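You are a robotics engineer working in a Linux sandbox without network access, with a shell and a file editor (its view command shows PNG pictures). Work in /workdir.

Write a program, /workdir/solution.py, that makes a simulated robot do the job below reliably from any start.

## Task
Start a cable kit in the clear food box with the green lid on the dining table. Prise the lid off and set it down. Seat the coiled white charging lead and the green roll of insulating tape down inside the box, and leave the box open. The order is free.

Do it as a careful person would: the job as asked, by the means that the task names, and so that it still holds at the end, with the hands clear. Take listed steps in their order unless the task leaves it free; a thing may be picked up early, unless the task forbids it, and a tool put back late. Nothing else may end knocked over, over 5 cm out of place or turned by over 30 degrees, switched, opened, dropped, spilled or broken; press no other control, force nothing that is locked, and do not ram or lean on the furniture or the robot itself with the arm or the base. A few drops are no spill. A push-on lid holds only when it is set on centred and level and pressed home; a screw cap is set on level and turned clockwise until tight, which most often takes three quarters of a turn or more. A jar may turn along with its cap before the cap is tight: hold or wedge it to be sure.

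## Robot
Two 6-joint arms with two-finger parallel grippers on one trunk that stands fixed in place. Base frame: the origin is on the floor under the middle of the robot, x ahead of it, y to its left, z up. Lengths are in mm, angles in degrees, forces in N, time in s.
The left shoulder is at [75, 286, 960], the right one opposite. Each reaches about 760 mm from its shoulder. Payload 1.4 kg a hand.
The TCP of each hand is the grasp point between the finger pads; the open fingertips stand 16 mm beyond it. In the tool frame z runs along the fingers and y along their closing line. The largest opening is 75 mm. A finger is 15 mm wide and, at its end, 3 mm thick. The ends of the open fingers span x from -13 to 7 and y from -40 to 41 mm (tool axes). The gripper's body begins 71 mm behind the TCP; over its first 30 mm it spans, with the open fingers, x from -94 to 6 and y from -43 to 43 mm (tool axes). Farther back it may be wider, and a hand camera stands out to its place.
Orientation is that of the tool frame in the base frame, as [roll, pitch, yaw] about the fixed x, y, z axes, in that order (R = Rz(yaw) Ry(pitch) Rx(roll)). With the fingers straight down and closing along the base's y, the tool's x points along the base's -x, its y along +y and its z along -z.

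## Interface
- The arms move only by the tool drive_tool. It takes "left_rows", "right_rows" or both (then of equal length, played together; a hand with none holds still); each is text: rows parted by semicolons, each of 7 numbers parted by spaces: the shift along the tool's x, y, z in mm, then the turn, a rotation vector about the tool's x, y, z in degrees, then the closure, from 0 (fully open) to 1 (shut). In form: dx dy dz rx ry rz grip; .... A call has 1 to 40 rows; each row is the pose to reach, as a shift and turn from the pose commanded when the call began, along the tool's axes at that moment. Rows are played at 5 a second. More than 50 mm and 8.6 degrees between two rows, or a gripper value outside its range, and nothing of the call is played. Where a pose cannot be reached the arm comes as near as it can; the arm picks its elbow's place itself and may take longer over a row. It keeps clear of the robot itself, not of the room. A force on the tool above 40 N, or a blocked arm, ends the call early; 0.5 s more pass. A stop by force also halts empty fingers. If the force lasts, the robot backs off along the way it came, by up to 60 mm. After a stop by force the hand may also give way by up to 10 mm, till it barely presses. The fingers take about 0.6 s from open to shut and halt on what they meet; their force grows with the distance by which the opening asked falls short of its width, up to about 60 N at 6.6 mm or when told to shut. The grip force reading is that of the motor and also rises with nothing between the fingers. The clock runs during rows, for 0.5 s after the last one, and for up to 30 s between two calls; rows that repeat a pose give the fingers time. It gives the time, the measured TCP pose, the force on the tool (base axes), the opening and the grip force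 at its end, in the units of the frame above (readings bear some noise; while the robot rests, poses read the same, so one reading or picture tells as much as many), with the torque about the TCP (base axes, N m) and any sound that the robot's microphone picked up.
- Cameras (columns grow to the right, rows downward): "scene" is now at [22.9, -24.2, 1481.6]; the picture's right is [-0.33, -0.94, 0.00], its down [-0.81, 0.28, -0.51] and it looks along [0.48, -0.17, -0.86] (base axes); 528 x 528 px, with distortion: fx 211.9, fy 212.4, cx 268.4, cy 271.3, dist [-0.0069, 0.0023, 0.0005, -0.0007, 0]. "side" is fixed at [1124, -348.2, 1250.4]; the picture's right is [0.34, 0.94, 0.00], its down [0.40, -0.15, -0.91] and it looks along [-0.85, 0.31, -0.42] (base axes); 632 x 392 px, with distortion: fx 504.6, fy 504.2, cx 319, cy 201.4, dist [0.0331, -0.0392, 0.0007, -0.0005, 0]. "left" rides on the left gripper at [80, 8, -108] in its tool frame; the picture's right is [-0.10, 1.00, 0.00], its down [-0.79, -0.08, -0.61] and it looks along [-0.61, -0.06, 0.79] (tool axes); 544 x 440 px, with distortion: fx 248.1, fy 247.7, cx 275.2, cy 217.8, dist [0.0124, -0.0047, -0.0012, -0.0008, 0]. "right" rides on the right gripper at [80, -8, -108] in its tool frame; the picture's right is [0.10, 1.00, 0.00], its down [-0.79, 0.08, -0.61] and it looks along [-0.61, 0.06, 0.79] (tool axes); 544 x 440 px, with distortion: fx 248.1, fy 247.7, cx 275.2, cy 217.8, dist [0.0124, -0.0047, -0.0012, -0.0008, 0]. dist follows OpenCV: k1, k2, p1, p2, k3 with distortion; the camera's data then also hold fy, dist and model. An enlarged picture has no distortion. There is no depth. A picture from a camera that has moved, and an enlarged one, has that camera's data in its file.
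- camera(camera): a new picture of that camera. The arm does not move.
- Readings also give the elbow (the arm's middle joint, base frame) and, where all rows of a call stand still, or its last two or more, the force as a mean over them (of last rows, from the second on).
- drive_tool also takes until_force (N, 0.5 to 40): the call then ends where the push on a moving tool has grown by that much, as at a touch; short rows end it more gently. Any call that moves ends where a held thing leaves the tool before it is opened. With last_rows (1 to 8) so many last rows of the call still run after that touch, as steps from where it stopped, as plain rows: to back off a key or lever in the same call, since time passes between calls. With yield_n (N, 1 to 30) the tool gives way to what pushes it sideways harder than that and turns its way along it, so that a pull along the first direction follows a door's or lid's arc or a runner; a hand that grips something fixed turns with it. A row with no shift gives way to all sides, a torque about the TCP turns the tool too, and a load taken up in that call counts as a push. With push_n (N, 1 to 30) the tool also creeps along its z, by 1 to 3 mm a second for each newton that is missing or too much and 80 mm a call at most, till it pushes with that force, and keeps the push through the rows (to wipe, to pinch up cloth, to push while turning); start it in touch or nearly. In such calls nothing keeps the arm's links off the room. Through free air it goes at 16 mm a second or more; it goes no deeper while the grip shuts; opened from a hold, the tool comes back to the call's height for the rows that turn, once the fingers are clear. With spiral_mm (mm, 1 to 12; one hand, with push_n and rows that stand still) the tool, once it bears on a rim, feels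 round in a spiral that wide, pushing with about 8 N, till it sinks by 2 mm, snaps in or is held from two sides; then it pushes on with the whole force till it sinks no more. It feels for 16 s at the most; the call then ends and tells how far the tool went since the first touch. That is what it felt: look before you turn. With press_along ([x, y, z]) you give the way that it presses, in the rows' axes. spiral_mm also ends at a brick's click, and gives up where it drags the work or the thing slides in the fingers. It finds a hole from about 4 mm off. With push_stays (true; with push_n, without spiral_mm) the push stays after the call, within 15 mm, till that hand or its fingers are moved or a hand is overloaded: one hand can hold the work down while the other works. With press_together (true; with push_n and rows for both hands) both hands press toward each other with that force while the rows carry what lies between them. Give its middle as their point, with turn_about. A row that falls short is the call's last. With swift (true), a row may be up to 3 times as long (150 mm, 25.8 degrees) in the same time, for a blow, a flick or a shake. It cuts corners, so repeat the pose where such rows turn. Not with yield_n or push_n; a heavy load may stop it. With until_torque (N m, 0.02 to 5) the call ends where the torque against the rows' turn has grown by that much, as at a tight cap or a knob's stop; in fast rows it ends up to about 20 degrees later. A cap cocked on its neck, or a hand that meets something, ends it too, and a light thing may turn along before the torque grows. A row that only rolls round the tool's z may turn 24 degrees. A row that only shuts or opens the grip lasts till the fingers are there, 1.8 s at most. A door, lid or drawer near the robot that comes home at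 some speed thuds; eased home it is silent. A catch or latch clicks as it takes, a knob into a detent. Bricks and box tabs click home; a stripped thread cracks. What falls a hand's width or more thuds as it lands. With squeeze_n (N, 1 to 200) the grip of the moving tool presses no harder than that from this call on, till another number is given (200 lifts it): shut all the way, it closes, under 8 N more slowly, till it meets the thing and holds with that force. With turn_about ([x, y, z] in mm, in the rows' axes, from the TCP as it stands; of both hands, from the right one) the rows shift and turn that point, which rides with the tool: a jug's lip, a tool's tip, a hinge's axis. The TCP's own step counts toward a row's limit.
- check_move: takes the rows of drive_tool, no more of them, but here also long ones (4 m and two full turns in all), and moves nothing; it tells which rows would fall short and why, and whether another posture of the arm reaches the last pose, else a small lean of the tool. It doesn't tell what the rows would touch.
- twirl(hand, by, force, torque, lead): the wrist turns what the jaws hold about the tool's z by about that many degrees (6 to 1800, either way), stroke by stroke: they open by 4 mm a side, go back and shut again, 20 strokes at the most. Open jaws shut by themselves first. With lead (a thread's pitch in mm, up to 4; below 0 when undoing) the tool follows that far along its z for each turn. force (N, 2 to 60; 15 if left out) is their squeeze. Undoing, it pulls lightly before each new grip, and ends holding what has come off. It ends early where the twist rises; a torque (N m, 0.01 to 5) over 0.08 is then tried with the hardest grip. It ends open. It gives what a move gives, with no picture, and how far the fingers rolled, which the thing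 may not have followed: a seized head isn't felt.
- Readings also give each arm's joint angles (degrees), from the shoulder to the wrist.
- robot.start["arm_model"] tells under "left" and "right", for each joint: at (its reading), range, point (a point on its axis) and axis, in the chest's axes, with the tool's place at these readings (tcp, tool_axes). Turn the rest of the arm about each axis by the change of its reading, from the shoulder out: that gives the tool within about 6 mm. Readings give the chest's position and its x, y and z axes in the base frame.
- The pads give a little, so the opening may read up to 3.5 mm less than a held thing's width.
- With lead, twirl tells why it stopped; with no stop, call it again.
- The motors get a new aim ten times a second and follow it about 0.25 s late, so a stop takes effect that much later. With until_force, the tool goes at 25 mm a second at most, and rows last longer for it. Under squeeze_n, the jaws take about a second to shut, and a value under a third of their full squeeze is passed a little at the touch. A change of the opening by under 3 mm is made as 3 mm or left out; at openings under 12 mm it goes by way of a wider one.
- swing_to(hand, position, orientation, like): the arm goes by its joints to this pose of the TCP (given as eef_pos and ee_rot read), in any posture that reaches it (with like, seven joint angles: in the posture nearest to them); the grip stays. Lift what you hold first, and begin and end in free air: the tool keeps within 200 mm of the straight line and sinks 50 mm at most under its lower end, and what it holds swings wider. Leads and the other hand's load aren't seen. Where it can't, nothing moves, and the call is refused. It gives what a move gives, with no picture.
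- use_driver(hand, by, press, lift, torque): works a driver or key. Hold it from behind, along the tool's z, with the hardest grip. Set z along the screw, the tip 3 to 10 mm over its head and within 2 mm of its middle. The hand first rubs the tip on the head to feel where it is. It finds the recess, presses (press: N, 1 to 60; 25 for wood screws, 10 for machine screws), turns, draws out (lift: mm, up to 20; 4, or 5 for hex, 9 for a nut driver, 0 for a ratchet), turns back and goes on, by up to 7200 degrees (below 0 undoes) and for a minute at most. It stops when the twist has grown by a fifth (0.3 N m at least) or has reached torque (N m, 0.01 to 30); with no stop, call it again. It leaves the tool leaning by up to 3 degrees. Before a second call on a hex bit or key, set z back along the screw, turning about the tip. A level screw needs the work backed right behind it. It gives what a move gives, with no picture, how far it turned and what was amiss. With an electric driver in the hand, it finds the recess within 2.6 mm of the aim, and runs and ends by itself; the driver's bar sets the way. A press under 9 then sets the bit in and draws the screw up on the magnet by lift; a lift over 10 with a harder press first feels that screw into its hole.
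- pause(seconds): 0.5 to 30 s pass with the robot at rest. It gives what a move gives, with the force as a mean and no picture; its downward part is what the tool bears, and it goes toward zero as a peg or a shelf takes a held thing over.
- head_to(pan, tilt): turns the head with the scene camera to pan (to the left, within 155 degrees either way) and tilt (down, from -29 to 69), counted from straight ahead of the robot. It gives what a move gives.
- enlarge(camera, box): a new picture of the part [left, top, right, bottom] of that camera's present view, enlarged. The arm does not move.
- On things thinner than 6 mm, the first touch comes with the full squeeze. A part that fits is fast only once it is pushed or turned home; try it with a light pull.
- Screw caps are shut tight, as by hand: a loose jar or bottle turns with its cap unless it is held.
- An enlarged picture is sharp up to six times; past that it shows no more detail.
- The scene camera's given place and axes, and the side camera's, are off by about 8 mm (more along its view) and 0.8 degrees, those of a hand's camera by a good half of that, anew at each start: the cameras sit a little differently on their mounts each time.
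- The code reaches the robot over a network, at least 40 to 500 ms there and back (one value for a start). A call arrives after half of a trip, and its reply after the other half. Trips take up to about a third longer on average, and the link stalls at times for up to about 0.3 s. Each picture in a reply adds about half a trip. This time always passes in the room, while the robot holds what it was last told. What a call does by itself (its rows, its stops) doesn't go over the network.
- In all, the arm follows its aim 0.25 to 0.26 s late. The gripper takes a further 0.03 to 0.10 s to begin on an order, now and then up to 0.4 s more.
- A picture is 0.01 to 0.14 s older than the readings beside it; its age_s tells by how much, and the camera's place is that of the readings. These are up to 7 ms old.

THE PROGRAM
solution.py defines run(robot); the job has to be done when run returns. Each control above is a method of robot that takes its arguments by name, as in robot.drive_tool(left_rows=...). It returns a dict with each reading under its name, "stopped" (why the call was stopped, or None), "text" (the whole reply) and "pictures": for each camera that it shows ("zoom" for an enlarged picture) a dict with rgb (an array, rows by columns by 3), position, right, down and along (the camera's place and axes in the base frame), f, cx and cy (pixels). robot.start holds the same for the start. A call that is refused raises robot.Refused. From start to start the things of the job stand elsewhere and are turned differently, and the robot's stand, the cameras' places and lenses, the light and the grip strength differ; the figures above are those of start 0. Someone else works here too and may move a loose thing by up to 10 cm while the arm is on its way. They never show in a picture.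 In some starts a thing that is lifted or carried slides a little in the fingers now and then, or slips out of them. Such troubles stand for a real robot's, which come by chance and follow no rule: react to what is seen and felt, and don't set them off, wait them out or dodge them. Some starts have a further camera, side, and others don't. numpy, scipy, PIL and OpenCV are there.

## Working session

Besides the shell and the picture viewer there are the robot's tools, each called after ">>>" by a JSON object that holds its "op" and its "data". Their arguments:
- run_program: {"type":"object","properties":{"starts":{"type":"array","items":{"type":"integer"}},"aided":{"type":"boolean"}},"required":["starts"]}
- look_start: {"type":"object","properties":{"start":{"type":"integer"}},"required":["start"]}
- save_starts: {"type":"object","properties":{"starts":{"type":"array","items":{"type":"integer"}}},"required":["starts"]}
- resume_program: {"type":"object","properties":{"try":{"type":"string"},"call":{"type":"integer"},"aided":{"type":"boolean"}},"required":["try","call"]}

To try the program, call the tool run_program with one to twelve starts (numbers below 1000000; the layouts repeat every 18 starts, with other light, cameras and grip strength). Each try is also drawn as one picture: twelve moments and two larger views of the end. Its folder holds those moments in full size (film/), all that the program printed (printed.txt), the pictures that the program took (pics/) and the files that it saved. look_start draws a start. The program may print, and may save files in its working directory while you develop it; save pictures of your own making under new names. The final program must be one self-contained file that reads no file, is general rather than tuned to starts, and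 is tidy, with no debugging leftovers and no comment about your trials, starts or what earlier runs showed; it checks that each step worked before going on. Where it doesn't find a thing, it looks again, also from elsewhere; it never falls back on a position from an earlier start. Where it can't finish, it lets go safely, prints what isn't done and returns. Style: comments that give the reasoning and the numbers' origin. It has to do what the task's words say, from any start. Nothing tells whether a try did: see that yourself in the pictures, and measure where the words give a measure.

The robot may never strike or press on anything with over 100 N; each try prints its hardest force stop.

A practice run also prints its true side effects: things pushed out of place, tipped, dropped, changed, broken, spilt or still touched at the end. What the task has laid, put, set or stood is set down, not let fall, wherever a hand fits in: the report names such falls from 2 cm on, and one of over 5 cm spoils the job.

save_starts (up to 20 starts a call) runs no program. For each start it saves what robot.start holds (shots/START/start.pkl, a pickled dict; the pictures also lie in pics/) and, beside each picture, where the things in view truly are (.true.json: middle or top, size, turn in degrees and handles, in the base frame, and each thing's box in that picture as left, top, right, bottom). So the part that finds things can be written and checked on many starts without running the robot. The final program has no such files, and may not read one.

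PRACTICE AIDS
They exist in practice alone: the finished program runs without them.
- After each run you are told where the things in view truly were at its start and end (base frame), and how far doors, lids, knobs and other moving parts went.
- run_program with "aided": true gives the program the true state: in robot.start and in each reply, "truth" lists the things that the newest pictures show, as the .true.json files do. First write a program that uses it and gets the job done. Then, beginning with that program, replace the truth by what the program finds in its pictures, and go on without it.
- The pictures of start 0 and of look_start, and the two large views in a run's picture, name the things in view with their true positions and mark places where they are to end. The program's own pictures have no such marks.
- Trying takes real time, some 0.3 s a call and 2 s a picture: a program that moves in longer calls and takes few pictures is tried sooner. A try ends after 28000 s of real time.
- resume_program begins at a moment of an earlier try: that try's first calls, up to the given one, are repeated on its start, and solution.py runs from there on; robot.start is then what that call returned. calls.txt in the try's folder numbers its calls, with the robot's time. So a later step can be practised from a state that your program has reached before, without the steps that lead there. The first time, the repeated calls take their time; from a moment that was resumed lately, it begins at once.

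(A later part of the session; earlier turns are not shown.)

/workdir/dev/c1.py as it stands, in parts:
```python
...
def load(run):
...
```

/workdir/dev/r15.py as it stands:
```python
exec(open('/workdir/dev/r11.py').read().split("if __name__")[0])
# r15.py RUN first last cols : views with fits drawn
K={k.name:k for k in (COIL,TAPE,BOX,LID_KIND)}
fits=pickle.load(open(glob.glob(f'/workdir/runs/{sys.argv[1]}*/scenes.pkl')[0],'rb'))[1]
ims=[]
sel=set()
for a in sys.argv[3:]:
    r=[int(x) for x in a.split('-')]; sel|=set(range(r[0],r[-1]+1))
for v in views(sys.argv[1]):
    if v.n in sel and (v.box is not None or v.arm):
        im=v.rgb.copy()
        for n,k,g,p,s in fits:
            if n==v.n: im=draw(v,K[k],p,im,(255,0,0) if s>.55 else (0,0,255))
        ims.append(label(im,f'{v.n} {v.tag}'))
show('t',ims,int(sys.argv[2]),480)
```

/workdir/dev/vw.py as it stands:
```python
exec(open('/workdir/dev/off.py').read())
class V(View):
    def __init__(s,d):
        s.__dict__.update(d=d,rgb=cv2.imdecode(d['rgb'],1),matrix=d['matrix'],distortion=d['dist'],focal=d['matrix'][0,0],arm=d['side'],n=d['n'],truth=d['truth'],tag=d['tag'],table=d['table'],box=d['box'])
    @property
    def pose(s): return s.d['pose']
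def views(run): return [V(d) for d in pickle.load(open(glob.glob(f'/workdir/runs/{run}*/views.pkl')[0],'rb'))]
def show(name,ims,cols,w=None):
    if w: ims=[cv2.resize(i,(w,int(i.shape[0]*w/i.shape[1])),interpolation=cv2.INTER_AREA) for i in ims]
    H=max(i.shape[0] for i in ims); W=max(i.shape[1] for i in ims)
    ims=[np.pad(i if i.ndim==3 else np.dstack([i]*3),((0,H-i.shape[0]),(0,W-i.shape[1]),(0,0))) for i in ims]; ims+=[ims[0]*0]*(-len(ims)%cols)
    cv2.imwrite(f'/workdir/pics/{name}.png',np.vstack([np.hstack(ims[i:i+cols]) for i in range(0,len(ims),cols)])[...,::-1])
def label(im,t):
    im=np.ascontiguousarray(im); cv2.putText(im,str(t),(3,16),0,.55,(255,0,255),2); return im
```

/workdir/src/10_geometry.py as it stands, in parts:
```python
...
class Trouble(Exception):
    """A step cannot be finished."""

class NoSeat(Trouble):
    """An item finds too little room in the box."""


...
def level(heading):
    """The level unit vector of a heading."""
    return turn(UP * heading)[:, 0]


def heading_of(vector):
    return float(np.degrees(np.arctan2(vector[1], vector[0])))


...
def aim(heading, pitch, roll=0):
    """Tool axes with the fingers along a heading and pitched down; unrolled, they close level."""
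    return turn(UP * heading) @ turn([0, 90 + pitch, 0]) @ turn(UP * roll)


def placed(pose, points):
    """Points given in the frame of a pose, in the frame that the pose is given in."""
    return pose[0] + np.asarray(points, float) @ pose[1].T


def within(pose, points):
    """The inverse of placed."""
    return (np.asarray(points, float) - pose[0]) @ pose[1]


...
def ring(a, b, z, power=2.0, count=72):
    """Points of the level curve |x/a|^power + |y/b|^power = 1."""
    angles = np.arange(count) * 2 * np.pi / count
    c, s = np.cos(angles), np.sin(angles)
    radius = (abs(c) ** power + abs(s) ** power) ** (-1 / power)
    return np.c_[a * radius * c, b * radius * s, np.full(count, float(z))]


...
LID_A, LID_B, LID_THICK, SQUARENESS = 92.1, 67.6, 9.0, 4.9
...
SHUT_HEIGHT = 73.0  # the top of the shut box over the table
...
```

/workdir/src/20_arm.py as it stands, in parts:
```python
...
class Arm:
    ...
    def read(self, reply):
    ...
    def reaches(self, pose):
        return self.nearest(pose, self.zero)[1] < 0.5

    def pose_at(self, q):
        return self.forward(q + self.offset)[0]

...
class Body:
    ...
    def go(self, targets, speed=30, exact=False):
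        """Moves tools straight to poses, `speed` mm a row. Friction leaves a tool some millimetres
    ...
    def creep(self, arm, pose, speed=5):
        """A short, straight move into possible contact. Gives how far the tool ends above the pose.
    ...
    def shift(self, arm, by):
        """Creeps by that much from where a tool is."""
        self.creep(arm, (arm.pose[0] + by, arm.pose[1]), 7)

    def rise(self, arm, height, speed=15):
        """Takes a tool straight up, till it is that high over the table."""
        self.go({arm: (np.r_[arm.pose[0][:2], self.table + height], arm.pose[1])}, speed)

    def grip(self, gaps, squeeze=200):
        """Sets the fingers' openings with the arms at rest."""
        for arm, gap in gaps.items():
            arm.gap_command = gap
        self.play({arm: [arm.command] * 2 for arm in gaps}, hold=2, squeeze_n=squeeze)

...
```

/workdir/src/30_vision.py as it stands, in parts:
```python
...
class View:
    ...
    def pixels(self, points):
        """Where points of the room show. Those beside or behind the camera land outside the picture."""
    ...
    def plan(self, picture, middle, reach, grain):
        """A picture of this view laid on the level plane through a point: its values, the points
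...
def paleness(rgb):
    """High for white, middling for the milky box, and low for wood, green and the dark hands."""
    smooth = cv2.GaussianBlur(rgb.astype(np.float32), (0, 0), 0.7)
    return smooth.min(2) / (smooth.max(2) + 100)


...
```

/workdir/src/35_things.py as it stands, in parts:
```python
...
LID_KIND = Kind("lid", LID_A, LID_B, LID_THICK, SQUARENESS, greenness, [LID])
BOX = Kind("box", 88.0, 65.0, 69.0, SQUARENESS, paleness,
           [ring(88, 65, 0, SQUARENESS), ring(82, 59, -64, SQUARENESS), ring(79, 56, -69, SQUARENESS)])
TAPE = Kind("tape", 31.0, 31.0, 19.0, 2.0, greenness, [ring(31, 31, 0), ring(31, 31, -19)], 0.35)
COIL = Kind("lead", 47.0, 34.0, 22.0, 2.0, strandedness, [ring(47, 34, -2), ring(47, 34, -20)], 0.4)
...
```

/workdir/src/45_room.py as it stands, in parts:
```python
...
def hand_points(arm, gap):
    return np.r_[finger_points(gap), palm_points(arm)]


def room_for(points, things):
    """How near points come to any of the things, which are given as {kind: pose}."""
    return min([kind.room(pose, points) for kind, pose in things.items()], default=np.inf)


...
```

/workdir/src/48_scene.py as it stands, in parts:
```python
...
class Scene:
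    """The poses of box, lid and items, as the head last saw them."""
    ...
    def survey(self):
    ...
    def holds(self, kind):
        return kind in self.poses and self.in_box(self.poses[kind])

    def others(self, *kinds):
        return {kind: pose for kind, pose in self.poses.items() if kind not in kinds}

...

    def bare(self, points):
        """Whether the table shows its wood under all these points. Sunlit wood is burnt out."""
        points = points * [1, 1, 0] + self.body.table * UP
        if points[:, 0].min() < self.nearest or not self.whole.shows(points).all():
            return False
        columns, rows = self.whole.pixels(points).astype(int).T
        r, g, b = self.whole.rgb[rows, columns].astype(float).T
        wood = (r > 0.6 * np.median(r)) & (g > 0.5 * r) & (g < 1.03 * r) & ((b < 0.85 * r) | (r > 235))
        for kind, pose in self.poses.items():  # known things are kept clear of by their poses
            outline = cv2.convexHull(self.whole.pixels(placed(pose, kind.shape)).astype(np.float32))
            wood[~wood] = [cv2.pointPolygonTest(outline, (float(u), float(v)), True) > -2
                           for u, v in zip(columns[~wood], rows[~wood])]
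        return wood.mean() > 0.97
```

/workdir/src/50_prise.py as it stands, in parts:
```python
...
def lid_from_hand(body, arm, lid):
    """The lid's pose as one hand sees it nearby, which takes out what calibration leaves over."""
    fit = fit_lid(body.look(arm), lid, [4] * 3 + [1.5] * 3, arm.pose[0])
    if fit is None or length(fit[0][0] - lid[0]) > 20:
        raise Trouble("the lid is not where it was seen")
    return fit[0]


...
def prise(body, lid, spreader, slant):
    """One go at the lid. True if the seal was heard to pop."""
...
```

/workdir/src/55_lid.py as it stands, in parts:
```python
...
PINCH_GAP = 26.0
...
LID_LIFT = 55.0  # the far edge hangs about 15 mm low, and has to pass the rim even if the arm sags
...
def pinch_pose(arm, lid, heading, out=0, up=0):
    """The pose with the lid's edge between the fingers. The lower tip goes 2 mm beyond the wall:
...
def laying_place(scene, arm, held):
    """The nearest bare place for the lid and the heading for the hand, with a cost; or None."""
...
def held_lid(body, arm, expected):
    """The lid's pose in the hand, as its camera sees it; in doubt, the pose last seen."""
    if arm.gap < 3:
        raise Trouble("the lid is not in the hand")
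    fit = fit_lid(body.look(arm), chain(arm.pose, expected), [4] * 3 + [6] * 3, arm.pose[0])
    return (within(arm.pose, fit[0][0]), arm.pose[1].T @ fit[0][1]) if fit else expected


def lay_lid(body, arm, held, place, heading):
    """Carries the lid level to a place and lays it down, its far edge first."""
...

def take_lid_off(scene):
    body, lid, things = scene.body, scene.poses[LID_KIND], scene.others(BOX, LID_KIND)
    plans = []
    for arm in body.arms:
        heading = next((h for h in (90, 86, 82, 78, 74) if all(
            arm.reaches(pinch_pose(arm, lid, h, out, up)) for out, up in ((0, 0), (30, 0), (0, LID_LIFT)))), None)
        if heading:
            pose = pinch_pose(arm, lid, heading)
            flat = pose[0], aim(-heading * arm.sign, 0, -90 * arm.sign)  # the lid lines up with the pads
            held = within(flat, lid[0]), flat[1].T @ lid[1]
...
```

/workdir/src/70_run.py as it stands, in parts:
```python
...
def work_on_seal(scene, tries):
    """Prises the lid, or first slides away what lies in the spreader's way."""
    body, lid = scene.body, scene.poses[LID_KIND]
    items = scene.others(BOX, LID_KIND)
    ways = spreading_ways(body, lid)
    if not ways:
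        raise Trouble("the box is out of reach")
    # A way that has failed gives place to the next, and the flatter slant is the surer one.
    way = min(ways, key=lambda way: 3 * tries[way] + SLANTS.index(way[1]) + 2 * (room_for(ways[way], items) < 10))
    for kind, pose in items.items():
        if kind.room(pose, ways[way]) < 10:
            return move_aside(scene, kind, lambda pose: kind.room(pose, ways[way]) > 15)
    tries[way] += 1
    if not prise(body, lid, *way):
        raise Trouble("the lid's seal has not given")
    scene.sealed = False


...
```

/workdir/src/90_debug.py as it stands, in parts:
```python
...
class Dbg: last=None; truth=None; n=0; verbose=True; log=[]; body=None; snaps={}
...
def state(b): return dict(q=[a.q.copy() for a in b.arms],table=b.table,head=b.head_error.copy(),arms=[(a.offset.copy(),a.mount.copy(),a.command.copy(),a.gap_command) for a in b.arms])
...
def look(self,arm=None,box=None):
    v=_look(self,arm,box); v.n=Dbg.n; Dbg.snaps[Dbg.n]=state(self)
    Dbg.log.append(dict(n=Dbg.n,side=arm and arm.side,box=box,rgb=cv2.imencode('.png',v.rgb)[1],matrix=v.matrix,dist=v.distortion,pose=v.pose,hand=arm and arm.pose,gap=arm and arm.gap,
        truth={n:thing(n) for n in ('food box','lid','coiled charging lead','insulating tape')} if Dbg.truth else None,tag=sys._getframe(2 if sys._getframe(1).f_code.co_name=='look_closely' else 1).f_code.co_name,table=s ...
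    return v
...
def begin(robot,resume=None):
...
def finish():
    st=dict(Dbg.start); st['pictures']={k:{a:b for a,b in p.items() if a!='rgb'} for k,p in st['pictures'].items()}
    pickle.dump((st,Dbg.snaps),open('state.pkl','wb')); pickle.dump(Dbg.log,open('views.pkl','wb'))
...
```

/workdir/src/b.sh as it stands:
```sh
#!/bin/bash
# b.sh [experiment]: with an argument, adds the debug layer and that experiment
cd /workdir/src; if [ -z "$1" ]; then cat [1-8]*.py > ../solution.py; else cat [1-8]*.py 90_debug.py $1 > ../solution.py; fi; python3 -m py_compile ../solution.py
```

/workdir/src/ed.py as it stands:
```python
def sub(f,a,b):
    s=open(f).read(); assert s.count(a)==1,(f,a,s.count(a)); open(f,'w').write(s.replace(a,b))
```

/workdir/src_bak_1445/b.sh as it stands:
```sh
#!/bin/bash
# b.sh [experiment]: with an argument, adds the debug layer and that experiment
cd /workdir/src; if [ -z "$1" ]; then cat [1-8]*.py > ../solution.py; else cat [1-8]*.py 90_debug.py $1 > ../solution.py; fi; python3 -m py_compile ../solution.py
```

```bash
cd /workdir/src; python3 - <<'E'
from ed import sub
sub('10_geometry.py','''class NoSeat(Trouble):''','''class Stuck(Trouble):
    """The lid does not leave the box."""


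class NoSeat(Trouble):''')
sub('48_scene.py','''    def bare(self, points):''','''    def box_stays(self):
        """Whether the box has kept its place since the survey: the foot of its near wall is then
        still paler than the wood in front. Where sunlight hides that difference, it is taken to."""
        wall = placed(self.poses[BOX], ring(83, 60, 22 - BOX.height, SQUARENESS))
        wall = wall[np.argsort(wall[:, 0])[:14]]
        contrasts = []
        for view in (self.whole, self.body.look()):
            columns, rows = view.pixels([wall, wall - [25, 0, 22]]).round().astype(int).transpose(2, 0, 1)
            on_wall, on_wood = paleness(view.rgb)[rows, columns]
            contrasts.append(np.median(on_wall - on_wood))
        return contrasts[0] < 0.05 or contrasts[1] > contrasts[0] / 2

    def bare(self, points):''')
s=open('55_lid.py').read()
a=s.index('def take_lid_off')
s=s[:a]+'''def pinching_way(scene):
    """The arm and heading for the pinch, the lid's pose in that hand, and where to lay the lid."""
    lid, things = scene.poses[LID_KIND], scene.others(BOX, LID_KIND)
    plans = []
    for arm in scene.body.arms:
        heading = next((h for h in (90, 86, 82, 78, 74) if all(
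            arm.reaches(pinch_pose(arm, lid, h, *at)) for at in ((0, 0), (30, 0), (0, LID_LIFT)))), None)
        if heading:
            # The lid lines up with the pads.
            flat = pinch_pose(arm, lid, heading)[0], aim(-heading * arm.sign, 0, -90 * arm.sign)
            held = within(flat, lid[0]), flat[1].T @ lid[1]
            laying = laying_place(scene, arm, held)
            room = room_for(placed(pinch_pose(arm, lid, heading, 15), hand_points(arm, PINCH_GAP)), things)
            if laying:
                cost = laying[0] + 10 * (90 - heading) - 10 * min(room, 15)
                plans.append((cost, arm, heading, held, laying[1:]))
    if not plans:
        raise Trouble("there is no room for the lid")
    return min(plans, key=lambda plan: plan[0])[1:]


def take_lid_off(scene):
    body, lid = scene.body, scene.poses[LID_KIND]
    arm, heading, held, laying = pinching_way(scene)
    arm.gap_command = PINCH_GAP
    body.go({arm: pinch_pose(arm, lid, heading, 50, 60)})
    for out, up, speed in ((30, 25, 15), (14, 0, 15), (0, 0, 4)):
        lid = lid_from_hand(body, arm, lid)
        body.go({arm: pinch_pose(arm, lid, heading, out, up)}, speed, exact=True)
    body.grip({arm: 0})
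    pinch, lifted = arm.pose, pinch_pose(arm, lid, heading, 2, LID_LIFT)
    try:
        if arm.gap >= 3:
            body.go({arm: lifted}, 6)
        held = held_lid(body, arm, held)
        if not scene.box_stays():
            raise Stuck("the box comes along with the lid")
        lay_lid(body, arm, held, *laying)
    except Trouble:
        if arm.gap >= 3 and arm.gap_command == 0:  # still in the hand: back to where it was
            body.rise(arm, SHUT_HEIGHT + LID_LIFT, 8)
            body.go({arm: lifted}, 8)
            body.creep(arm, pinch)
        body.grip({arm: max(arm.gap_command, PINCH_GAP)})
        body.shift(arm, -30 * level(heading_of(arm.pose[1][:, 2])))
        raise
'''
open('55_lid.py','w').write(s)
sub('70_run.py','''    if not prise(body, lid, *way):
        raise Trouble("the lid's seal has not given")
    scene.sealed = False
''','''    popped = prise(body, lid, *way)
    # After every third silent go, a lift shows whether the seal has given all the same.
    scene.sealed = not popped and sum(tries[way] for way in ways) % 3 > 0
    if not popped:
        raise Trouble("the lid's seal has not given")


def work_on_lid(scene, tries):
    """Takes the lid off. The fingers may wedge a loose lid once; if it sticks twice, the seal holds."""
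    try:
        take_lid_off(scene)
    except Stuck:
        tries["stuck"] += 1
        scene.sealed = tries["stuck"] % 2 == 0
        raise
''')
sub('70_run.py','''                take_lid_off(scene)
        except (''','''                work_on_lid(scene, tries)
        except (''')
E
cat > x27.py <<'E'
RES=('061_start17',112)
class V(View):
    def __init__(s,d):
        s.__dict__.update(d=d,rgb=cv2.imdecode(d['rgb'],1),matrix=d['matrix'],distortion=d['dist'],focal=d['matrix'][0,0],arm=None)
    @property
    def pose(s): return s.d['pose']
_med=np.median
def run(robot):
    body=begin(robot,RES); Dbg.verbose=True
    st=pickle.load(open(f'/workdir/runs/{RES[0]}/scenes.pkl','rb'))[0][98]
    vs=pickle.load(open(f'/workdir/runs/{RES[0]}/views.pkl','rb'))
    sc=Scene(body,st['poses']['lid']); sc.poses={k:st['poses'][k.name] for k in (LID_KIND,BOX,COIL,TAPE)}; sc.sealed=False
    sc.whole=V([d for d in vs if d['n']<=98 and d['side'] is None and d['box'] is None][-1])
    arm=body.right
    snaps=pickle.load(open(f'/workdir/runs/{RES[0]}/state.pkl','rb'))[1]
    pinch=arm.pose_at(snaps[111]['q'][1])
    bs=Scene.box_stays
    def box_stays(s):
        def med(*a,**k): r=_med(*a,**k); print('   contrast %.3f'%r); return r
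        np.median=med; r=bs(s); np.median=_med; print('stays',r); return r
    Scene.box_stays=box_stays
    try:
        sc.box_stays()
        body.rise(arm,SHUT_HEIGHT+LID_LIFT,8); body.creep(arm,pinch); body.grip({arm:PINCH_GAP}); body.look(arm)
        body.shift(arm,-30*level(heading_of(arm.pose[1][:,2])))
        sc.survey(); take_lid_off(sc); sc.survey()
    finally: finish()
E
./b.sh x27.py
```

```text
(no output)
```

>>> {"op": "resume_program", "data": {"try": "061_start17", "call": 112, "aided": true}}

```text
start 17: the program ran to its end; ended at 256 s after 50 calls; force stops 0; side effects: none; picture: runs/063_start17/film.png
truly, at the start (base frame, mm): food box middle [530.0, 0.0, 795.0], turned 0.0 degrees; coiled charging lead middle [699.0, -151.0, 771.0], turned 129.0 degrees; food box top [530.0, 0.0, 764.0], turned 0.0 degrees; insulating tape middle [523.0, 185.0, 769.0], turned -114.0 degrees; lid middle [530.0, 0.0, 828.0], turned 0.0 degrees
truly, at the end (base frame, mm): food box middle [527.0, 4.0, 795.0], turned 3.0 degrees; coiled charging lead middle [699.0, -151.0, 771.0], turned 129.0 degrees; food box top [527.0, 4.0, 764.0], turned 3.0 degrees; insulating tape middle [523.0, 185.0, 769.0], turned -114.0 degrees
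truly, parts that move: salt mill top turns from 0 (shut) to 360 (open) degrees: 0 at the start, 0 to 0 on the way, 0 at the end; pepper mill top turns from 0 (shut) to 360 (open) degrees: 0 at the start, 0 to 0 on the way, 0 at the end; wallet flap turns from 0 (shut) to 175 (open) degrees: -0 at the start, -0 to -0 on the way, -0 at the end
  2] g26   
[123] r [541.  -96.6 829. ] F[-6  2  2] g26   
[124] r [541.2 -96.6 928.9] F[-2  0 -1] g26   
[125] l [340.9 409.6 993.5] F[ 2 -1  0] g10 ; r [ 341.5 -409.   994.4] F[ 3 -1  2] g26   
   fit 127 None 256 [535.   15.4 833. ] d [-21.5  -1.9  28.1] rot [ 0. -0.  4.]
[130] l [526.3 143.  899.3] F[-1 -1  2] g26   
   fit 131 l 220 [530.5  14.9 836.3] d [-1.7 -0.5 -0.6] rot [-0.7 -0.5  3.5] tool [  4.2 127.3  64.5] y [  1.  12. -99.]
[132] l [527.7 123.7 863.4] F[0 2 2] g26   
[133] l [523.4 121.2 856.7] F[0 0 2] g26   
   fit 134 l 172 [530.1  15.1 835.7] d [-0.4  0.2 -0.6] rot [-0.7 -0.8  3.5] tool [  0.  106.1  22.4] y [  -0.    9. -100.]
[135] l [524.1 107.5 835.8] F[-4  0  2] g26   
[136] l [527.3 105.4 835.1] F[-1  2  2] g26   
[137] l [524.9 105.9 831.4] F[0 1 1] g26   
   fit 138 l 201 [529.5  16.7 835.3] d [-0.6  1.6 -0.4] rot [-0.7 -0.9  3.3] tool [ 0.5 89.3 -2.7] y [   0.    9. -100.]
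[139] l [526.9  95.1 836.5] F[0 1 1] g26   box [530, 7, 795] y4 t0 | lid [530, 7, 829] y3 t0
[140] l [524.7  94.1 833.1] F[-2  1  2] g26   box [530, 6, 795] y4 t0 | lid [530, 6, 829] y3 t0
[141] l [524.4  92.9 829.3] F[-4  0  2] g26   box [530, 5, 795] y4 t0
[142] l [525.2  92.4 830.5] F[1 0 1] g9   box [530, 4, 795] y3 t0 | lid [530, 4, 830] y3 t0
[143] l [524.2  95.2 878.3] F[ 4 -1 -3] g8   box [527, 4, 795] y3 t0 | lid [528, 4, 875] y3 t1
   fit 144 l 116 [525.7  17.3 880.1] d [-8.5 -2.   4.5] rot [ 1.8 -0.3  2.1] tool [ 1.3 77.8 -4.2] y [  -0.    5. -100.]
   contrast 0.152
   contrast 0.166
stays True
[146] l [674.9 201.7 885.5] F[-8 -1  2] g8   lid [716, 114, 882] y28 t1
[147] l [676.2 204.7 825.7] F[-15  -2   5] g8   lid [717, 121, 808] y29 t11
   fit 148 l 170 [711.8 135.2 814.3] d [ 0.1 -1.2  0.8] rot [11.1  2.8 28.2] tool [ 1.5 78.8 -4.2] y [   0.    6. -100.]
[149] l [677.6 204.5 801. ] F[-4  0  3] g8   lid [718, 122, 783] y29 t12
[150] l [677.4 204.4 798.5] F[1 0 2] g8   lid [717, 121, 781] y29 t12
[151] l [676.2 203.9 795.3] F[-12   0   4] g18   lid [717, 122, 776] y29 t9
[152] l [677.1 205.8 792.7] F[-7  0  4] g27   lid [717, 122, 772] y29 t6
[153] l [675.7 204.3 791.3] F[-9 -1  2] g36   lid [716, 122, 769] y30 t4
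[154] l [663.8 219.7 789.3] F[ 9 -1 -2] g36   lid [715, 122, 765] y30 t0
[155] l [661.7 223.8 789.6] F[-1 -2  1] g36   
[156] l [659.6 222.8 919.9] F[ 1 -1 -2] g36   
[157] l [343.7 409.1 994.8] F[3 0 2] g36 ; r [ 340.2 -409.1  993.7] F[ 1 -2  1] g26   
   fit 159 None 245 [708.5 130.8 781.8] d [ 19.4   2.1 -23.1] rot [ 0.   0.1 30.6]
```

```bash
cd /workdir; head -20 runs/063_start17/printed.txt; python3 - <<'E'
import pickle,numpy as np
from collections import Counter
E
```

```text
box [529, 4, 831] y3 t6 | lid [529, 7, 866] y2 t5 | coil [699, -151, 771] y129 t0 | tape [523, 185, 769] y-114 t0
[113] camera lid [529, 7, 867] y2 t5
   contrast 0.153
   contrast -0.044
stays False
[114] r [532.5 -69.  878.1] F[ 4  0 -4] g8   box [526, 3, 831] y3 t7 | lid [527, 7, 867] y2 t6
[115] r [537.8 -67.4 845.6] F[-10   0   3] g8   box [533, 5, 800] y3 t6 | lid [533, 8, 835] y2 t6
[116] r [538.6 -67.7 842. ] F[ 2 -1  1] g8   box [533, 6, 799] y4 t4 | lid [533, 8, 834] y3 t4
[117] r [534.7 -68.3 840.4] F[-7  1  3] g8   box [528, 6, 798] y4 t4 | lid [528, 7, 833] y3 t4
[118] r [535.6 -67.9 839.5] F[-2  0  3] g8   box [529, 6, 798] y4 t4 | lid [529, 8, 833] y3 t4
[119] r [535.6 -68.2 837.6] F[ 4 -1  2] g8   box [529, 6, 797] y4 t3 | lid [529, 8, 832] y3 t3
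[120] r [539.  -67.8 830.3] F[ 2 -1  0] g26   box [530, 8, 795] y4 t0 | lid [529, 8, 829] y3 t0
[122] r [537.1 -95.  827.4] F[-8  2  2] g26   
[123] r [541.  -96.6 829. ] F[-6  2  2] g26   
[124] r [541.2 -96.6 928.9] F[-2  0 -1] g26   
[125] l [340.9 409.6 993.5] F[ 2 -1  0] g10 ; r [ 341.5 -409.   994.4] F[ 3 -1  2] g26   
   fit 127 None 256 [535.   15.4 833. ] d [-21.5  -1.9  28.1] rot [ 0. -0.  4.]
[130] l [526.3 143.  899.3] F[-1 -1  2] g26   
   fit 131 l 220 [530.5  14.9 836.3] d [-1.7 -0.5 -0.6] rot [-0.7 -0.5  3.5] tool [  4.2 127.3  64.5] y [  1.  12. -99.]
[132] l [527.7 123.7 863.4] F[0 2 2] g26   
```

```bash
cd /workdir/src; ./b.sh x20.py
```

```text
(no output)
```

>>> {"op": "run_program", "data": {"starts": [43,44,45,46,47,48], "aided": true}}

```text
start 43: the program ran to its end; ended at 233 s after 175 calls; force stops 0; side effects: none; picture: runs/064_start43/film.png
truly, at the start (base frame, mm): food box middle [480.0, 50.0, 795.0], turned 0.0 degrees; coiled charging lead middle [540.0, -131.0, 771.0], turned 87.0 degrees; insulating tape middle [501.0, 291.0, 769.0], turned 7.0 degrees; lid middle [480.0, 50.0, 828.0], turned 0.0 degrees
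truly, at the end (base frame, mm): food box middle [483.0, 44.0, 795.0], turned 2.0 degrees; coiled charging lead middle [511.0, 37.0, 775.0], turned 155.0 degrees; food box top [483.0, 44.0, 764.0], turned 2.0 degrees; insulating tape middle [437.0, 64.0, 773.0], turned 5.0 degrees
truly, parts that move: salt mill top turns from 0 (shut) to 360 (open) degrees: 0 at the start, 0 to 0 on the way, 0 at the end; pepper mill top turns from 0 (shut) to 360 (open) degrees: 0 at the start, 0 to 0 on the way, 0 at the end; wallet flap turns from 0 (shut) to 175 (open) degrees: -0 at the start, -0 to -0 on the way, -0 at the end
box [480, 50, 795] y0 t0 | lid [480, 50, 828] y0 t0 | coil [540, -131, 771] y87 t0 | tape [501, 291, 769] y7 t0
adjust 13 [482.4  56.3 838.2] 1.0 worst 2.74 [-1.2  0.2 -0.6  2.7  1.   4.9] [ 0.5 -0.2  0.4 -1.1  0.3  0.8] [-3.2  2.3  4.8  0.2 -0.9 -0.6] [-1.2 -5.5 -8.1] [-5.   6.8  9.4] 1.1s
[34] SEEN lid [482  56 838] 1 box [482  56 834] 1 lead [ 546 -124  787] -8 tape [500 297 784] 1
>> [34] prise  ([482.  56. 838.] ) left (51 19)
[56] l [424.1 128.5 822.2] F[-5 15  2] g24 ; r [466.4 -21.9 822.7] F[  4 -14   4] g67  pop box [487, 51, 797] y3 t2 | lid [487, 50, 832] y2 t3
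<< [59] prise 1 
[65] SEEN lid [489  57 838] 3 box [489  57 834] 3 lead [ 546 -124  787] -8 tape [500 297 784] 1
>> [65] take_lid_off 
<< [93] take_lid_off  
[100] SEEN lid [682 168 774] 30 box [488  51 834] 3 lead [ 546 -124  787] -8 tape [500 297 784] 1
>> [100] pack  lead (35 right [510.  52. 791.] [518.  44. 791.] 60 68 0) -8 68
<< [132] pack  
[139] SEEN lid [682 168 774] 30 box [489  50 834] 3 lead [520  41 791] 70 tape [500 297 784] 1
>> [139] pack  tape (35 left [449.  64. 788.] [440.  71. 788.] 0 68 22) 0 68
<< [168] pack  
[175] SEEN lid [682 168 774] 30 box [484  52 834] 3 lead [515  42 791] 71 tape [439  70 788] -0
The lid is off, and the lead and the tape lie in the open box.

start 44: the program ran to its end; ended at 286 s after 172 calls; force stops 0; side effects: none; picture: runs/064_start44/film.png
truly, at the start (base frame, mm): food box middle [480.0, -50.0, 795.0], turned 0.0 degrees; coiled charging lead middle [591.0, -207.0, 771.0], turned -133.0 degrees; food box top [480.0, -50.0, 764.0], turned 0.0 degrees; insulating tape middle [492.0, 139.0, 769.0], turned -121.0 degrees; lid middle [480.0, -50.0, 828.0], turned 0.0 degrees
truly, at the end (base frame, mm): food box middle [487.0, -56.0, 795.0], turned 0.0 degrees; coiled charging lead middle [512.0, -64.0, 775.0], turned -25.0 degrees; food box top [487.0, -56.0, 764.0], turned 0.0 degrees; insulating tape middle [442.0, -33.0, 773.0], turned -108.0 degrees
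truly, parts that move: salt mill top turns from 0 (shut) to 360 (open) degrees: 0 at the start, 0 to 0 on the way, 0 at the end; pepper mill top turns from 0 (shut) to 360 (open) degrees: 0 at the start, 0 to 0 on the way, 0 at the end; wallet flap turns from 0 (shut) to 175 (open) degrees: -0 at the start, -0 to -0 on the way, -0 at the end
box [480, -50, 795] y0 t0 | lid [480, -50, 828] y0 t0 | coil [591, -207, 771] y-133 t0 | tape [492, 139, 769] y-121 t0
adjust 13 [479.2 -45.7 837.5] 0.8 worst 2.41 [-1.8  0.4 -0.2  3.8 -1.4  1.3] [ 0.8 -0.8  1.2 -0.3  1.7  0.8] [ 1.9  0.3  3.7 -0.2 -0.1 -0.3] [-3.   1.4  3.7] [-3.   5.8  0.2] 1.1s
[34] SEEN lid [479 -46 838] 0 box [479 -46 834] 0 lead [ 594 -202  787] -51 tape [489 143 784] 0
>> [34] prise  ([479. -46. 838.] ) left (51 19)
[55] l [418.9  24.9 822.5] F[-6 17  2] g23 ; r [ 463.3 -125.5  821.7] F[  3 -13   5] g66  pop box [487, -51, 797] y3 t3 | lid [486, -51, 832] y2 t3
<< [58] prise 1 
[64] SEEN lid [483 -46 838] 3 box [483 -46 834] 3 lead [ 594 -202  787] -51 tape [489 143 784] 0
>> [64] take_lid_off 
<< [90] take_lid_off  
[97] SEEN lid [670  65 774] 31 box [482 -52 834] 2 lead [ 594 -202  787] -51 tape [489 143 784] -0
>> [97] pack  lead (35 right [504. -51. 791.] [512. -59. 791.] 60 68 0) -51 68
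<< [128] pack  
[135] SEEN lid [670  65 774] 31 box [487 -53 834] 1 lead [515 -58 790] 62 tape [489 143 784] 0
>> [135] pack  tape (35 left [447. -37. 788.] [439. -29. 788.] 0 68 22) -15 68
<< [165] pack  
[172] SEEN lid [670  65 774] 31 box [485 -51 834] 0 lead [513 -60 790] 70 tape [441 -29 788] -1
The lid is off, and the lead and the tape lie in the open box.

start 45: the program ran to its end; ended at 240 s after 176 calls; force stops 0; side effects: none; picture: runs/064_start45/film.png
truly, at the start (base frame, mm): food box middle [480.0, 50.0, 795.0], turned 0.0 degrees; coiled charging lead middle [614.0, -157.0, 771.0], turned -96.0 degrees; insulating tape middle [418.0, 346.0, 769.0], turned -42.0 degrees; lid middle [480.0, 50.0, 828.0], turned 0.0 degrees
truly, at the end (base frame, mm): food box middle [478.0, 41.0, 795.0], turned 1.0 degrees; coiled charging lead middle [506.0, 35.0, 775.0], turned -28.0 degrees; food box top [478.0, 41.0, 764.0], turned 1.0 degrees; insulating tape middle [431.0, 62.0, 773.0], turned -45.0 degrees; lid middle [545.0, 243.0, 765.0], turned 30.0 degrees
truly, parts that move: salt mill top turns from 0 (shut) to 360 (open) degrees: 0 at the start, 0 to 0 on the way, 0 at the end; pepper mill top turns from 0 (shut) to 360 (open) degrees: 0 at the start, 0 to 0 on the way, 0 at the end; wallet flap turns from 0 (shut) to 175 (open) degrees: -0 at the start, -0 to -0 on the way, -0 at the end
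box [480, 50, 795] y0 t0 | lid [480, 50, 828] y0 t0 | coil [614, -157, 771] y-96 t0 | tape [418, 346, 769] y-42 t0
adjust 13 [482.4  52.6 835.5] 0.3 worst 2.28 [-1.2 -0.   0.2  0.9 -0.3  1.8] [-0.1  0.1  0.5 -0.5  0.1 -0.4] [-5.9  1.3  5.   0.2 -0.8 -0.4] [ 2.8 -1.1  7.5] [-7.4  0.7  8.2] 0.9s
[34] SEEN lid [482  53 835] 0 box [482  53 831] 0 lead [ 617 -154  784] -10 tape [421 350 781] 0
>> [34] prise  ([482.  53. 835.] ) left (51 19)
[56] l [426.4 126.  820.4] F[-3 14  2] g24 ; r [463.3 -25.7 819.5] F[  1 -13   3] g66  pop box [483, 51, 796] y4 t2 | lid [483, 50, 833] y3 t3
<< [59] prise 1 
[65] SEEN lid [482  53 835] 3 box [482  53 831] 3 lead [ 617 -154  784] -9 tape [421 350 781] -0
>> [65] take_lid_off 
<< [89] take_lid_off  
[96] SEEN lid [548 247 771] 30 box [481  46 832] 3 lead [ 617 -154  784] -9 tape [421 350 781] -0
>> [96] pack  lead (35 right [503.  47. 789.] [511.  40. 789.] 60 68 0) -9 68
<< [132] pack  
[139] SEEN lid [548 247 771] 30 box [484  44 832] 2 lead [515  37 788] 69 tape [421 350 781] -0
>> [139] pack  tape (35 left [444.  58. 786.] [435.  66. 786.] 0 68 22) 0 68
<< [169] pack  
   fit 175 lead 0.54 [-0.5  3.5 -0. ]
[176] SEEN lid [548 247 771] 30 box [479  45 832] 2 lead [511  41 788] 56 tape [433  65 785] -0
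The lid is off, and the lead and the tape lie in the open box.

start 46: the program ran to its end; ended at 269 s after 190 calls; force stops 0; side effects: none; picture: runs/064_start46/film.png
truly, at the start (base frame, mm): food box middle [530.0, 0.0, 795.0], turned 0.0 degrees; coiled charging lead middle [479.0, -248.0, 771.0], turned -130.0 degrees; food box top [530.0, 0.0, 764.0], turned 0.0 degrees; insulating tape middle [454.0, 127.0, 769.0], turned -132.0 degrees; lid middle [530.0, 0.0, 828.0], turned 0.0 degrees
truly, at the end (base frame, mm): food box middle [535.0, 10.0, 795.0], turned 8.0 degrees; coiled charging lead middle [562.0, 23.0, 775.0], turned -9.0 degrees; food box top [535.0, 10.0, 764.0], turned 8.0 degrees; insulating tape middle [487.0, 27.0, 773.0], turned -47.0 degrees; lid middle [632.0, -165.0, 765.0], turned -30.0 degrees
truly, parts that move: salt mill top turns from 0 (shut) to 360 (open) degrees: 0 at the start, 0 to 0 on the way, 0 at the end; pepper mill top turns from 0 (shut) to 360 (open) degrees: 0 at the start, 0 to 0 on the way, 0 at the end; wallet flap turns from 0 (shut) to 175 (open) degrees: -0 at the start, -0 to -0 on the way, -0 at the end
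box [530, 0, 795] y0 t0 | lid [530, 0, 828] y0 t0 | coil [479, -248, 771] y-130 t0 | tape [454, 127, 769] y-132 t0
adjust 13 [532.8  -0.2 835.6] -0.3 worst 1.43 [-1.   0.3 -0.5  1.4 -1.   2.2] [-1.6  0.4 -0.   1.4 -2.6 -1.4] [ 4.1 -0.7  7.6  0.2  0.6  0.6] [-2.9 -1.2 -4.8] [-5.6  2.3  1.1] 1.2s
[34] SEEN lid [533   0 836] -0 box [533   0 832] -0 lead [ 483 -248  785] -48 tape [457 127 782] 0
>> [34] slide  tape [552. 127. 782.] left -30 68
<< [47] slide  
[53] SEEN lid [533   0 836] -0 box [533   0 832] -0 lead [ 483 -248  785] -48 tape [542 121 782] -0
>> [53] prise  ([533.   0. 836.] ) left (51 19)
[74] l [476.5  73.  819.6] F[-1 15  1] g17 ; r [513.1 -76.4 819.8] F[ -1 -14   4] g66  pop box [532, 2, 795] y3 t0 | lid [532, 2, 830] y3 t2
<< [77] prise 1 
[83] SEEN lid [534   2 836] 2 box [534   2 832] 2 lead [ 483 -248  785] -48 tape [542 121 782] -0
>> [83] take_lid_off 
<< [109] take_lid_off  
[116] SEEN lid [ 636 -165  772] -30 box [531  11 832] 4 lead [ 483 -248  785] -47 tape [542 121 782] -0
>> [116] pack  lead (30 right [550.  21. 789.] [566.  22. 789.] 75 52 0) -47 52
<< [146] pack  
[153] SEEN lid [ 636 -165  772] -30 box [543   9 832] 8 lead [573  21 789] 78 tape [542 121 782] -0
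>> [153] pack  tape (35 left [500.  24. 786.] [492.  27. 786.] 0 68 22) -75 68
<< [183] pack  
   fit 190 tape 0.53 [-1.8 -0.6  0. ]
[190] SEEN lid [ 636 -165  772] -30 box [537  10 832] 8 lead [567  22 789] 81 tape [490  28 786] -0
The lid is off, and the lead and the tape lie in the open box.

start 47: the program ran to its end; ended at 363 s after 255 calls; force stops 0; side effects: none; picture: runs/064_start47/film.png
truly, at the start (base frame, mm): food box middle [480.0, 0.0, 795.0], turned 0.0 degrees; coiled charging lead middle [449.0, -195.0, 771.0], turned 92.0 degrees; insulating tape middle [385.0, 220.0, 769.0], turned 174.0 degrees; lid middle [480.0, 0.0, 828.0], turned 0.0 degrees
truly, at the end (base frame, mm): food box middle [486.0, 2.0, 795.0], turned 1.0 degrees; coiled charging lead middle [511.0, -6.0, 775.0], turned 150.0 degrees; food box top [486.0, 2.0, 764.0], turned 1.0 degrees; insulating tape middle [442.0, 20.0, 773.0], turned 167.0 degrees; lid middle [563.0, 205.0, 765.0], turned 31.0 degrees
truly, parts that move: salt mill top turns from 0 (shut) to 360 (open) degrees: 0 at the start, 0 to 0 on the way, 0 at the end; pepper mill top turns from 0 (shut) to 360 (open) degrees: 0 at the start, 0 to 0 on the way, 0 at the end; wallet flap turns from 0 (shut) to 175 (open) degrees: -0 at the start, -0 to -0 on the way, -0 at the end
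box [480, 0, 795] y0 t0 | lid [480, 0, 828] y0 t0 | coil [449, -195, 771] y92 t0 | tape [385, 220, 769] y174 t0
adjust 13 [491.4 -13.  836.8] -1.9 worst 2.21 [ 1.8  0.1  0.4 -5.6  0.4 -3.1] [-2.9  0.7 -0.4  1.3 -0.7  1.1] [ 2.  -8.7  6.   0.5  0.9  1.3] [-4.6 -5.4  2.4] [-0.7  0.6  0.5] 1.3s
[34] SEEN lid [491 -13 837] -1 box [491 -13 833] -1 lead [ 457 -206  786] 0 tape [402 208 783] -0
>> [34] slide  tape [451. 280. 783.] left -15 68
<< [47] slide  
[53] SEEN lid [491 -13 837] -1 box [491 -13 833] -1 lead [ 457 -206  786] 0 tape [440 266 783] -0
>> [53] prise  ([491. -13. 837.] ) left (51 19)
<< [84] prise 0 
Trouble: the lid's seal has not given.
[90] SEEN lid [493 -10 837] 4 box [493 -10 833] 4 lead [ 457 -206  786] 0 tape [440 266 783] -0
>> [90] slide  lead [ 530. -254.  786.] right 15 68
<< [107] slide  
[113] SEEN lid [493 -10 837] 4 box [493 -10 833] 4 lead [ 540 -245  786] 1 tape [440 266 783] -0
>> [113] prise  ([493. -10. 837.] ) right (51 19)
[135] l [472.2  66.2 821.2] F[ 0 14  5] g66 ; r [441.6 -87.5 820.1] F[ -3 -16   1] g24  pop box [493, 3, 797] y4 t2 | lid [493, 3, 833] y5 t3
<< [138] prise 1 
[144] SEEN lid [502 -10 837] 2 box [502 -10 833] 2 lead [ 540 -245  786] 1 tape [440 266 783] -0
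>> [144] take_lid_off 
<< [171] take_lid_off  
[178] SEEN lid [581 189 773] 29 box [500 -14 833] 1 lead [ 540 -245  786] 1 tape [440 267 783] -0
>> [178] pack  lead (35 right [522. -14. 790.] [530. -22. 790.] 60 68 0) 1 68
<< [211] pack  
[218] SEEN lid [581 189 773] 29 box [507 -14 833] 0 lead [534 -23 790] 63 tape [440 266 783] -0
>> [218] pack  tape (35 left [467.   2. 787.] [459.  10. 787.] 0 68 22) 0 68
<< [248] pack  
[255] SEEN lid [581 189 773] 29 box [497 -10 833] -1 lead [524 -19 790] 57 tape [454   8 787] 0
The lid is off, and the lead and the tape lie in the open box.

start 48: the program ran to its end; ended at 293 s after 198 calls; force stops 0; side effects: none; picture: runs/064_start48/film.png
truly, at the start (base frame, mm): food box middle [530.0, -50.0, 795.0], turned 0.0 degrees; coiled charging lead middle [445.0, -232.0, 771.0], turned -52.0 degrees; insulating tape middle [622.0, 106.0, 769.0], turned 129.0 degrees; lid middle [530.0, -50.0, 828.0], turned 0.0 degrees
truly, at the end (base frame, mm): food box middle [538.0, -41.0, 795.0], turned -3.0 degrees; coiled charging lead middle [563.0, -50.0, 775.0], turned -31.0 degrees; food box top [538.0, -41.0, 764.0], turned -3.0 degrees; insulating tape middle [494.0, -15.0, 773.0], turned 151.0 degrees; lid middle [672.0, -220.0, 765.0], turned -30.0 degrees
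truly, parts that move: salt mill top turns from 0 (shut) to 360 (open) degrees: 0 at the start, 0 to 0 on the way, 0 at the end; pepper mill top turns from 0 (shut) to 360 (open) degrees: 0 at the start, 0 to 0 on the way, 0 at the end; wallet flap turns from 0 (shut) to 175 (open) degrees: -0 at the start, -0 to -0 on the way, -0 at the end
box [530, -50, 795] y0 t0 | lid [530, -50, 828] y0 t0 | coil [445, -232, 771] y-52 t0 | tape [622, 106, 769] y129 t0
adjust 13 [540.  -51.8 833.3] -0.5 worst 2.10 [ 0.2 -0.   0.7 -2.6  0.  -4.8] [-0.3 -0.2  1.  -2.1  0.6 -0.3] [-0.7 -0.1 -2.2  0.2  0.   0.4] [-9.4 -2.1  8.2] [ 1.6 -1.7 -0.6] 1.1s
[34] SEEN lid [540 -52 833] -0 box [540 -52 829] -0 lead [ 456 -234  782] 38 tape [633 103 779] -0
>> [34] slide  lead [ 525. -326.  782.] right 15 68
<< [52] slide  
[58] SEEN lid [540 -52 833] -0 box [540 -52 829] -0 lead [ 526 -314  782] 35 tape [633 103 779] -0
>> [58] prise  ([540. -52. 833.] ) right (51 19)
[78] l [519.6  27.1 816.4] F[ 1 13  2] g66 ; r [ 482.8 -126.   817.6] F[ -3 -15   3] g10  pop box [533, -49, 795] y-3 t0 | lid [533, -50, 830] y-2 t1
<< [81] prise 1 
[87] SEEN lid [542 -51 833] -3 box [542 -51 829] -3 lead [ 526 -314  782] 38 tape [633 103 779] -0
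>> [87] take_lid_off 
<< [115] take_lid_off  
[122] SEEN lid [ 684 -222  769] -31 box [542 -41 829] -2 lead [ 526 -314  782] 37 tape [633 103 779] -0
>> [122] pack  lead (35 right [564. -42. 786.] [572. -51. 786.] 60 68 0) 37 68
<< [150] pack  
[157] SEEN lid [ 684 -222  769] -31 box [548 -42 829] -3 lead [575 -51 786] 59 tape [633 103 779] -0
>> [157] pack  tape (33 left [515. -24. 783.] [503. -16. 783.] 15 60 22) -15 60
<< [191] pack  
   fit 197 lead 0.51 [-2.4  3.2 -0. ]
   fit 197 lead 0.51 [-2.1  4.1 -0. ]
   fit 198 tape 0.52 [-1.2  0.9  0. ]
   fit 198 tape 0.44 [-6.5  4.6  0. ]
[198] SEEN lid [ 684 -222  769] -31 box [548 -42 829] -3 lead [574 -50 786] 65 tape [507 -16 779] 0
The lid is off, and the lead and the tape lie in the open box.
```

View /workdir/runs/064_start47/film.png

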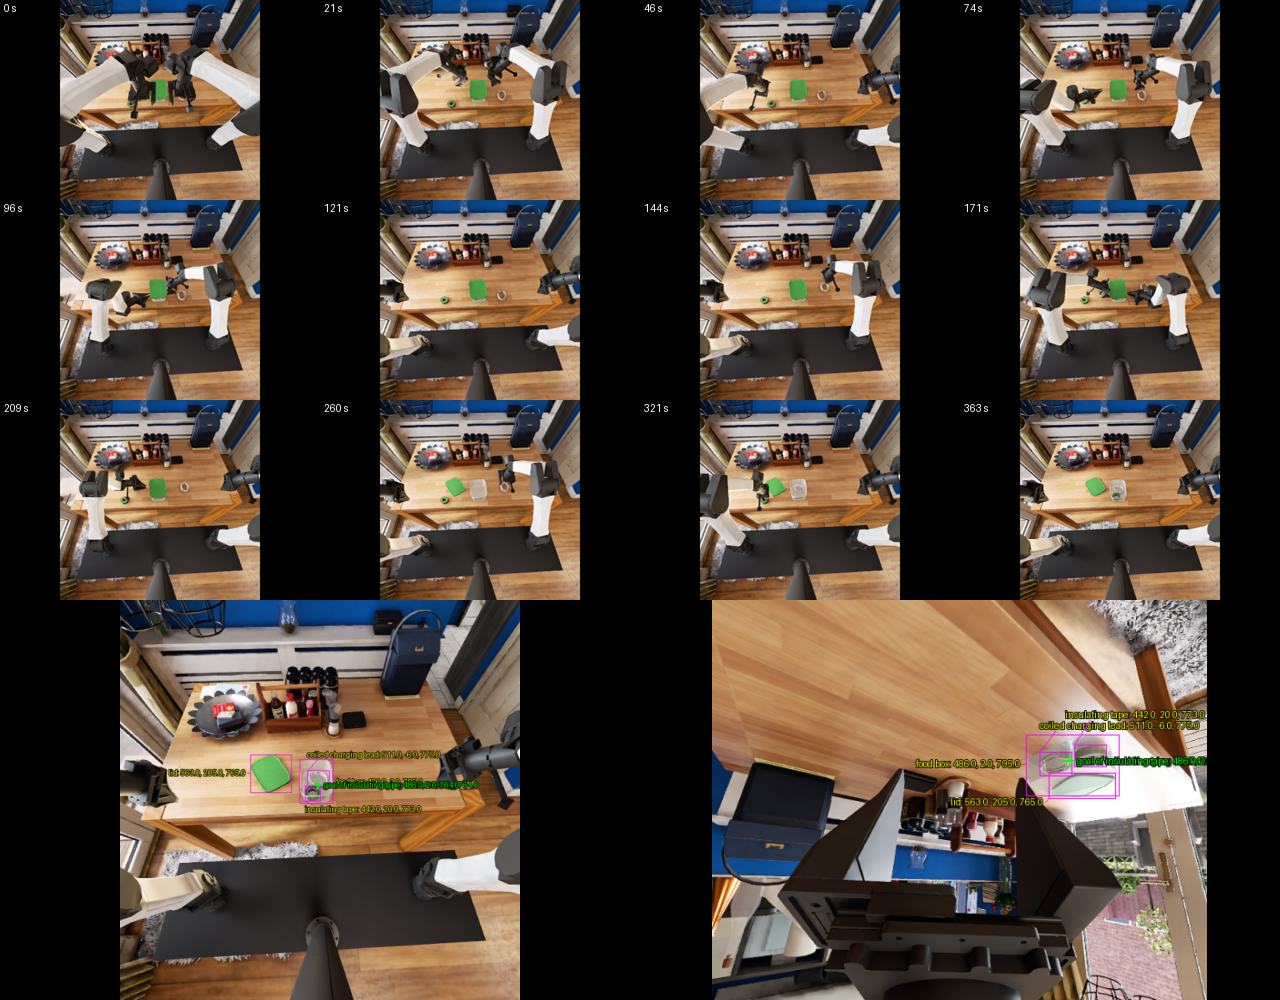

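```bash
cd /workdir/dev; python3 r15.py 064_start48 4 190-198; sed -n 54,86p ../runs/064_start47/calls.txt | cut -c1-200; python3 - <<'E'
exec(open('/workdir/dev/r11.py').read().split("if __name__")[0])
ims=[label(v.rgb.copy(),v.n) for v in views('064_start47') if v.tag=='lid_from_hand' and v.n<135]
show('t2',ims,3,500)
E
```

```text
54 74.1 s drive_tool
55 74.3 s camera
56 76.7 s drive_tool
57 78.0 s drive_tool
58 78.2 s camera
59 80.0 s drive_tool
60 81.3 s drive_tool
61 81.5 s camera
62 83.2 s drive_tool
63 84.4 s drive_tool
64 85.7 s drive_tool
65 87.0 s drive_tool
66 88.2 s drive_tool
67 89.5 s drive_tool
68 90.8 s drive_tool
69 92.1 s drive_tool
70 93.4 s drive_tool
71 94.6 s drive_tool
72 95.9 s drive_tool
73 97.4 s drive_tool
74 98.6 s drive_tool
75 99.9 s drive_tool
76 101.2 s drive_tool
77 102.7 s drive_tool
78 103.9 s drive_tool
79 105.2 s drive_tool
80 106.4 s drive_tool
81 107.9 s drive_tool
82 110.4 s drive_tool
83 112.1 s drive_tool
84 113.9 s drive_tool
85 115.8 s drive_tool
86 120.6 s drive_tool
```

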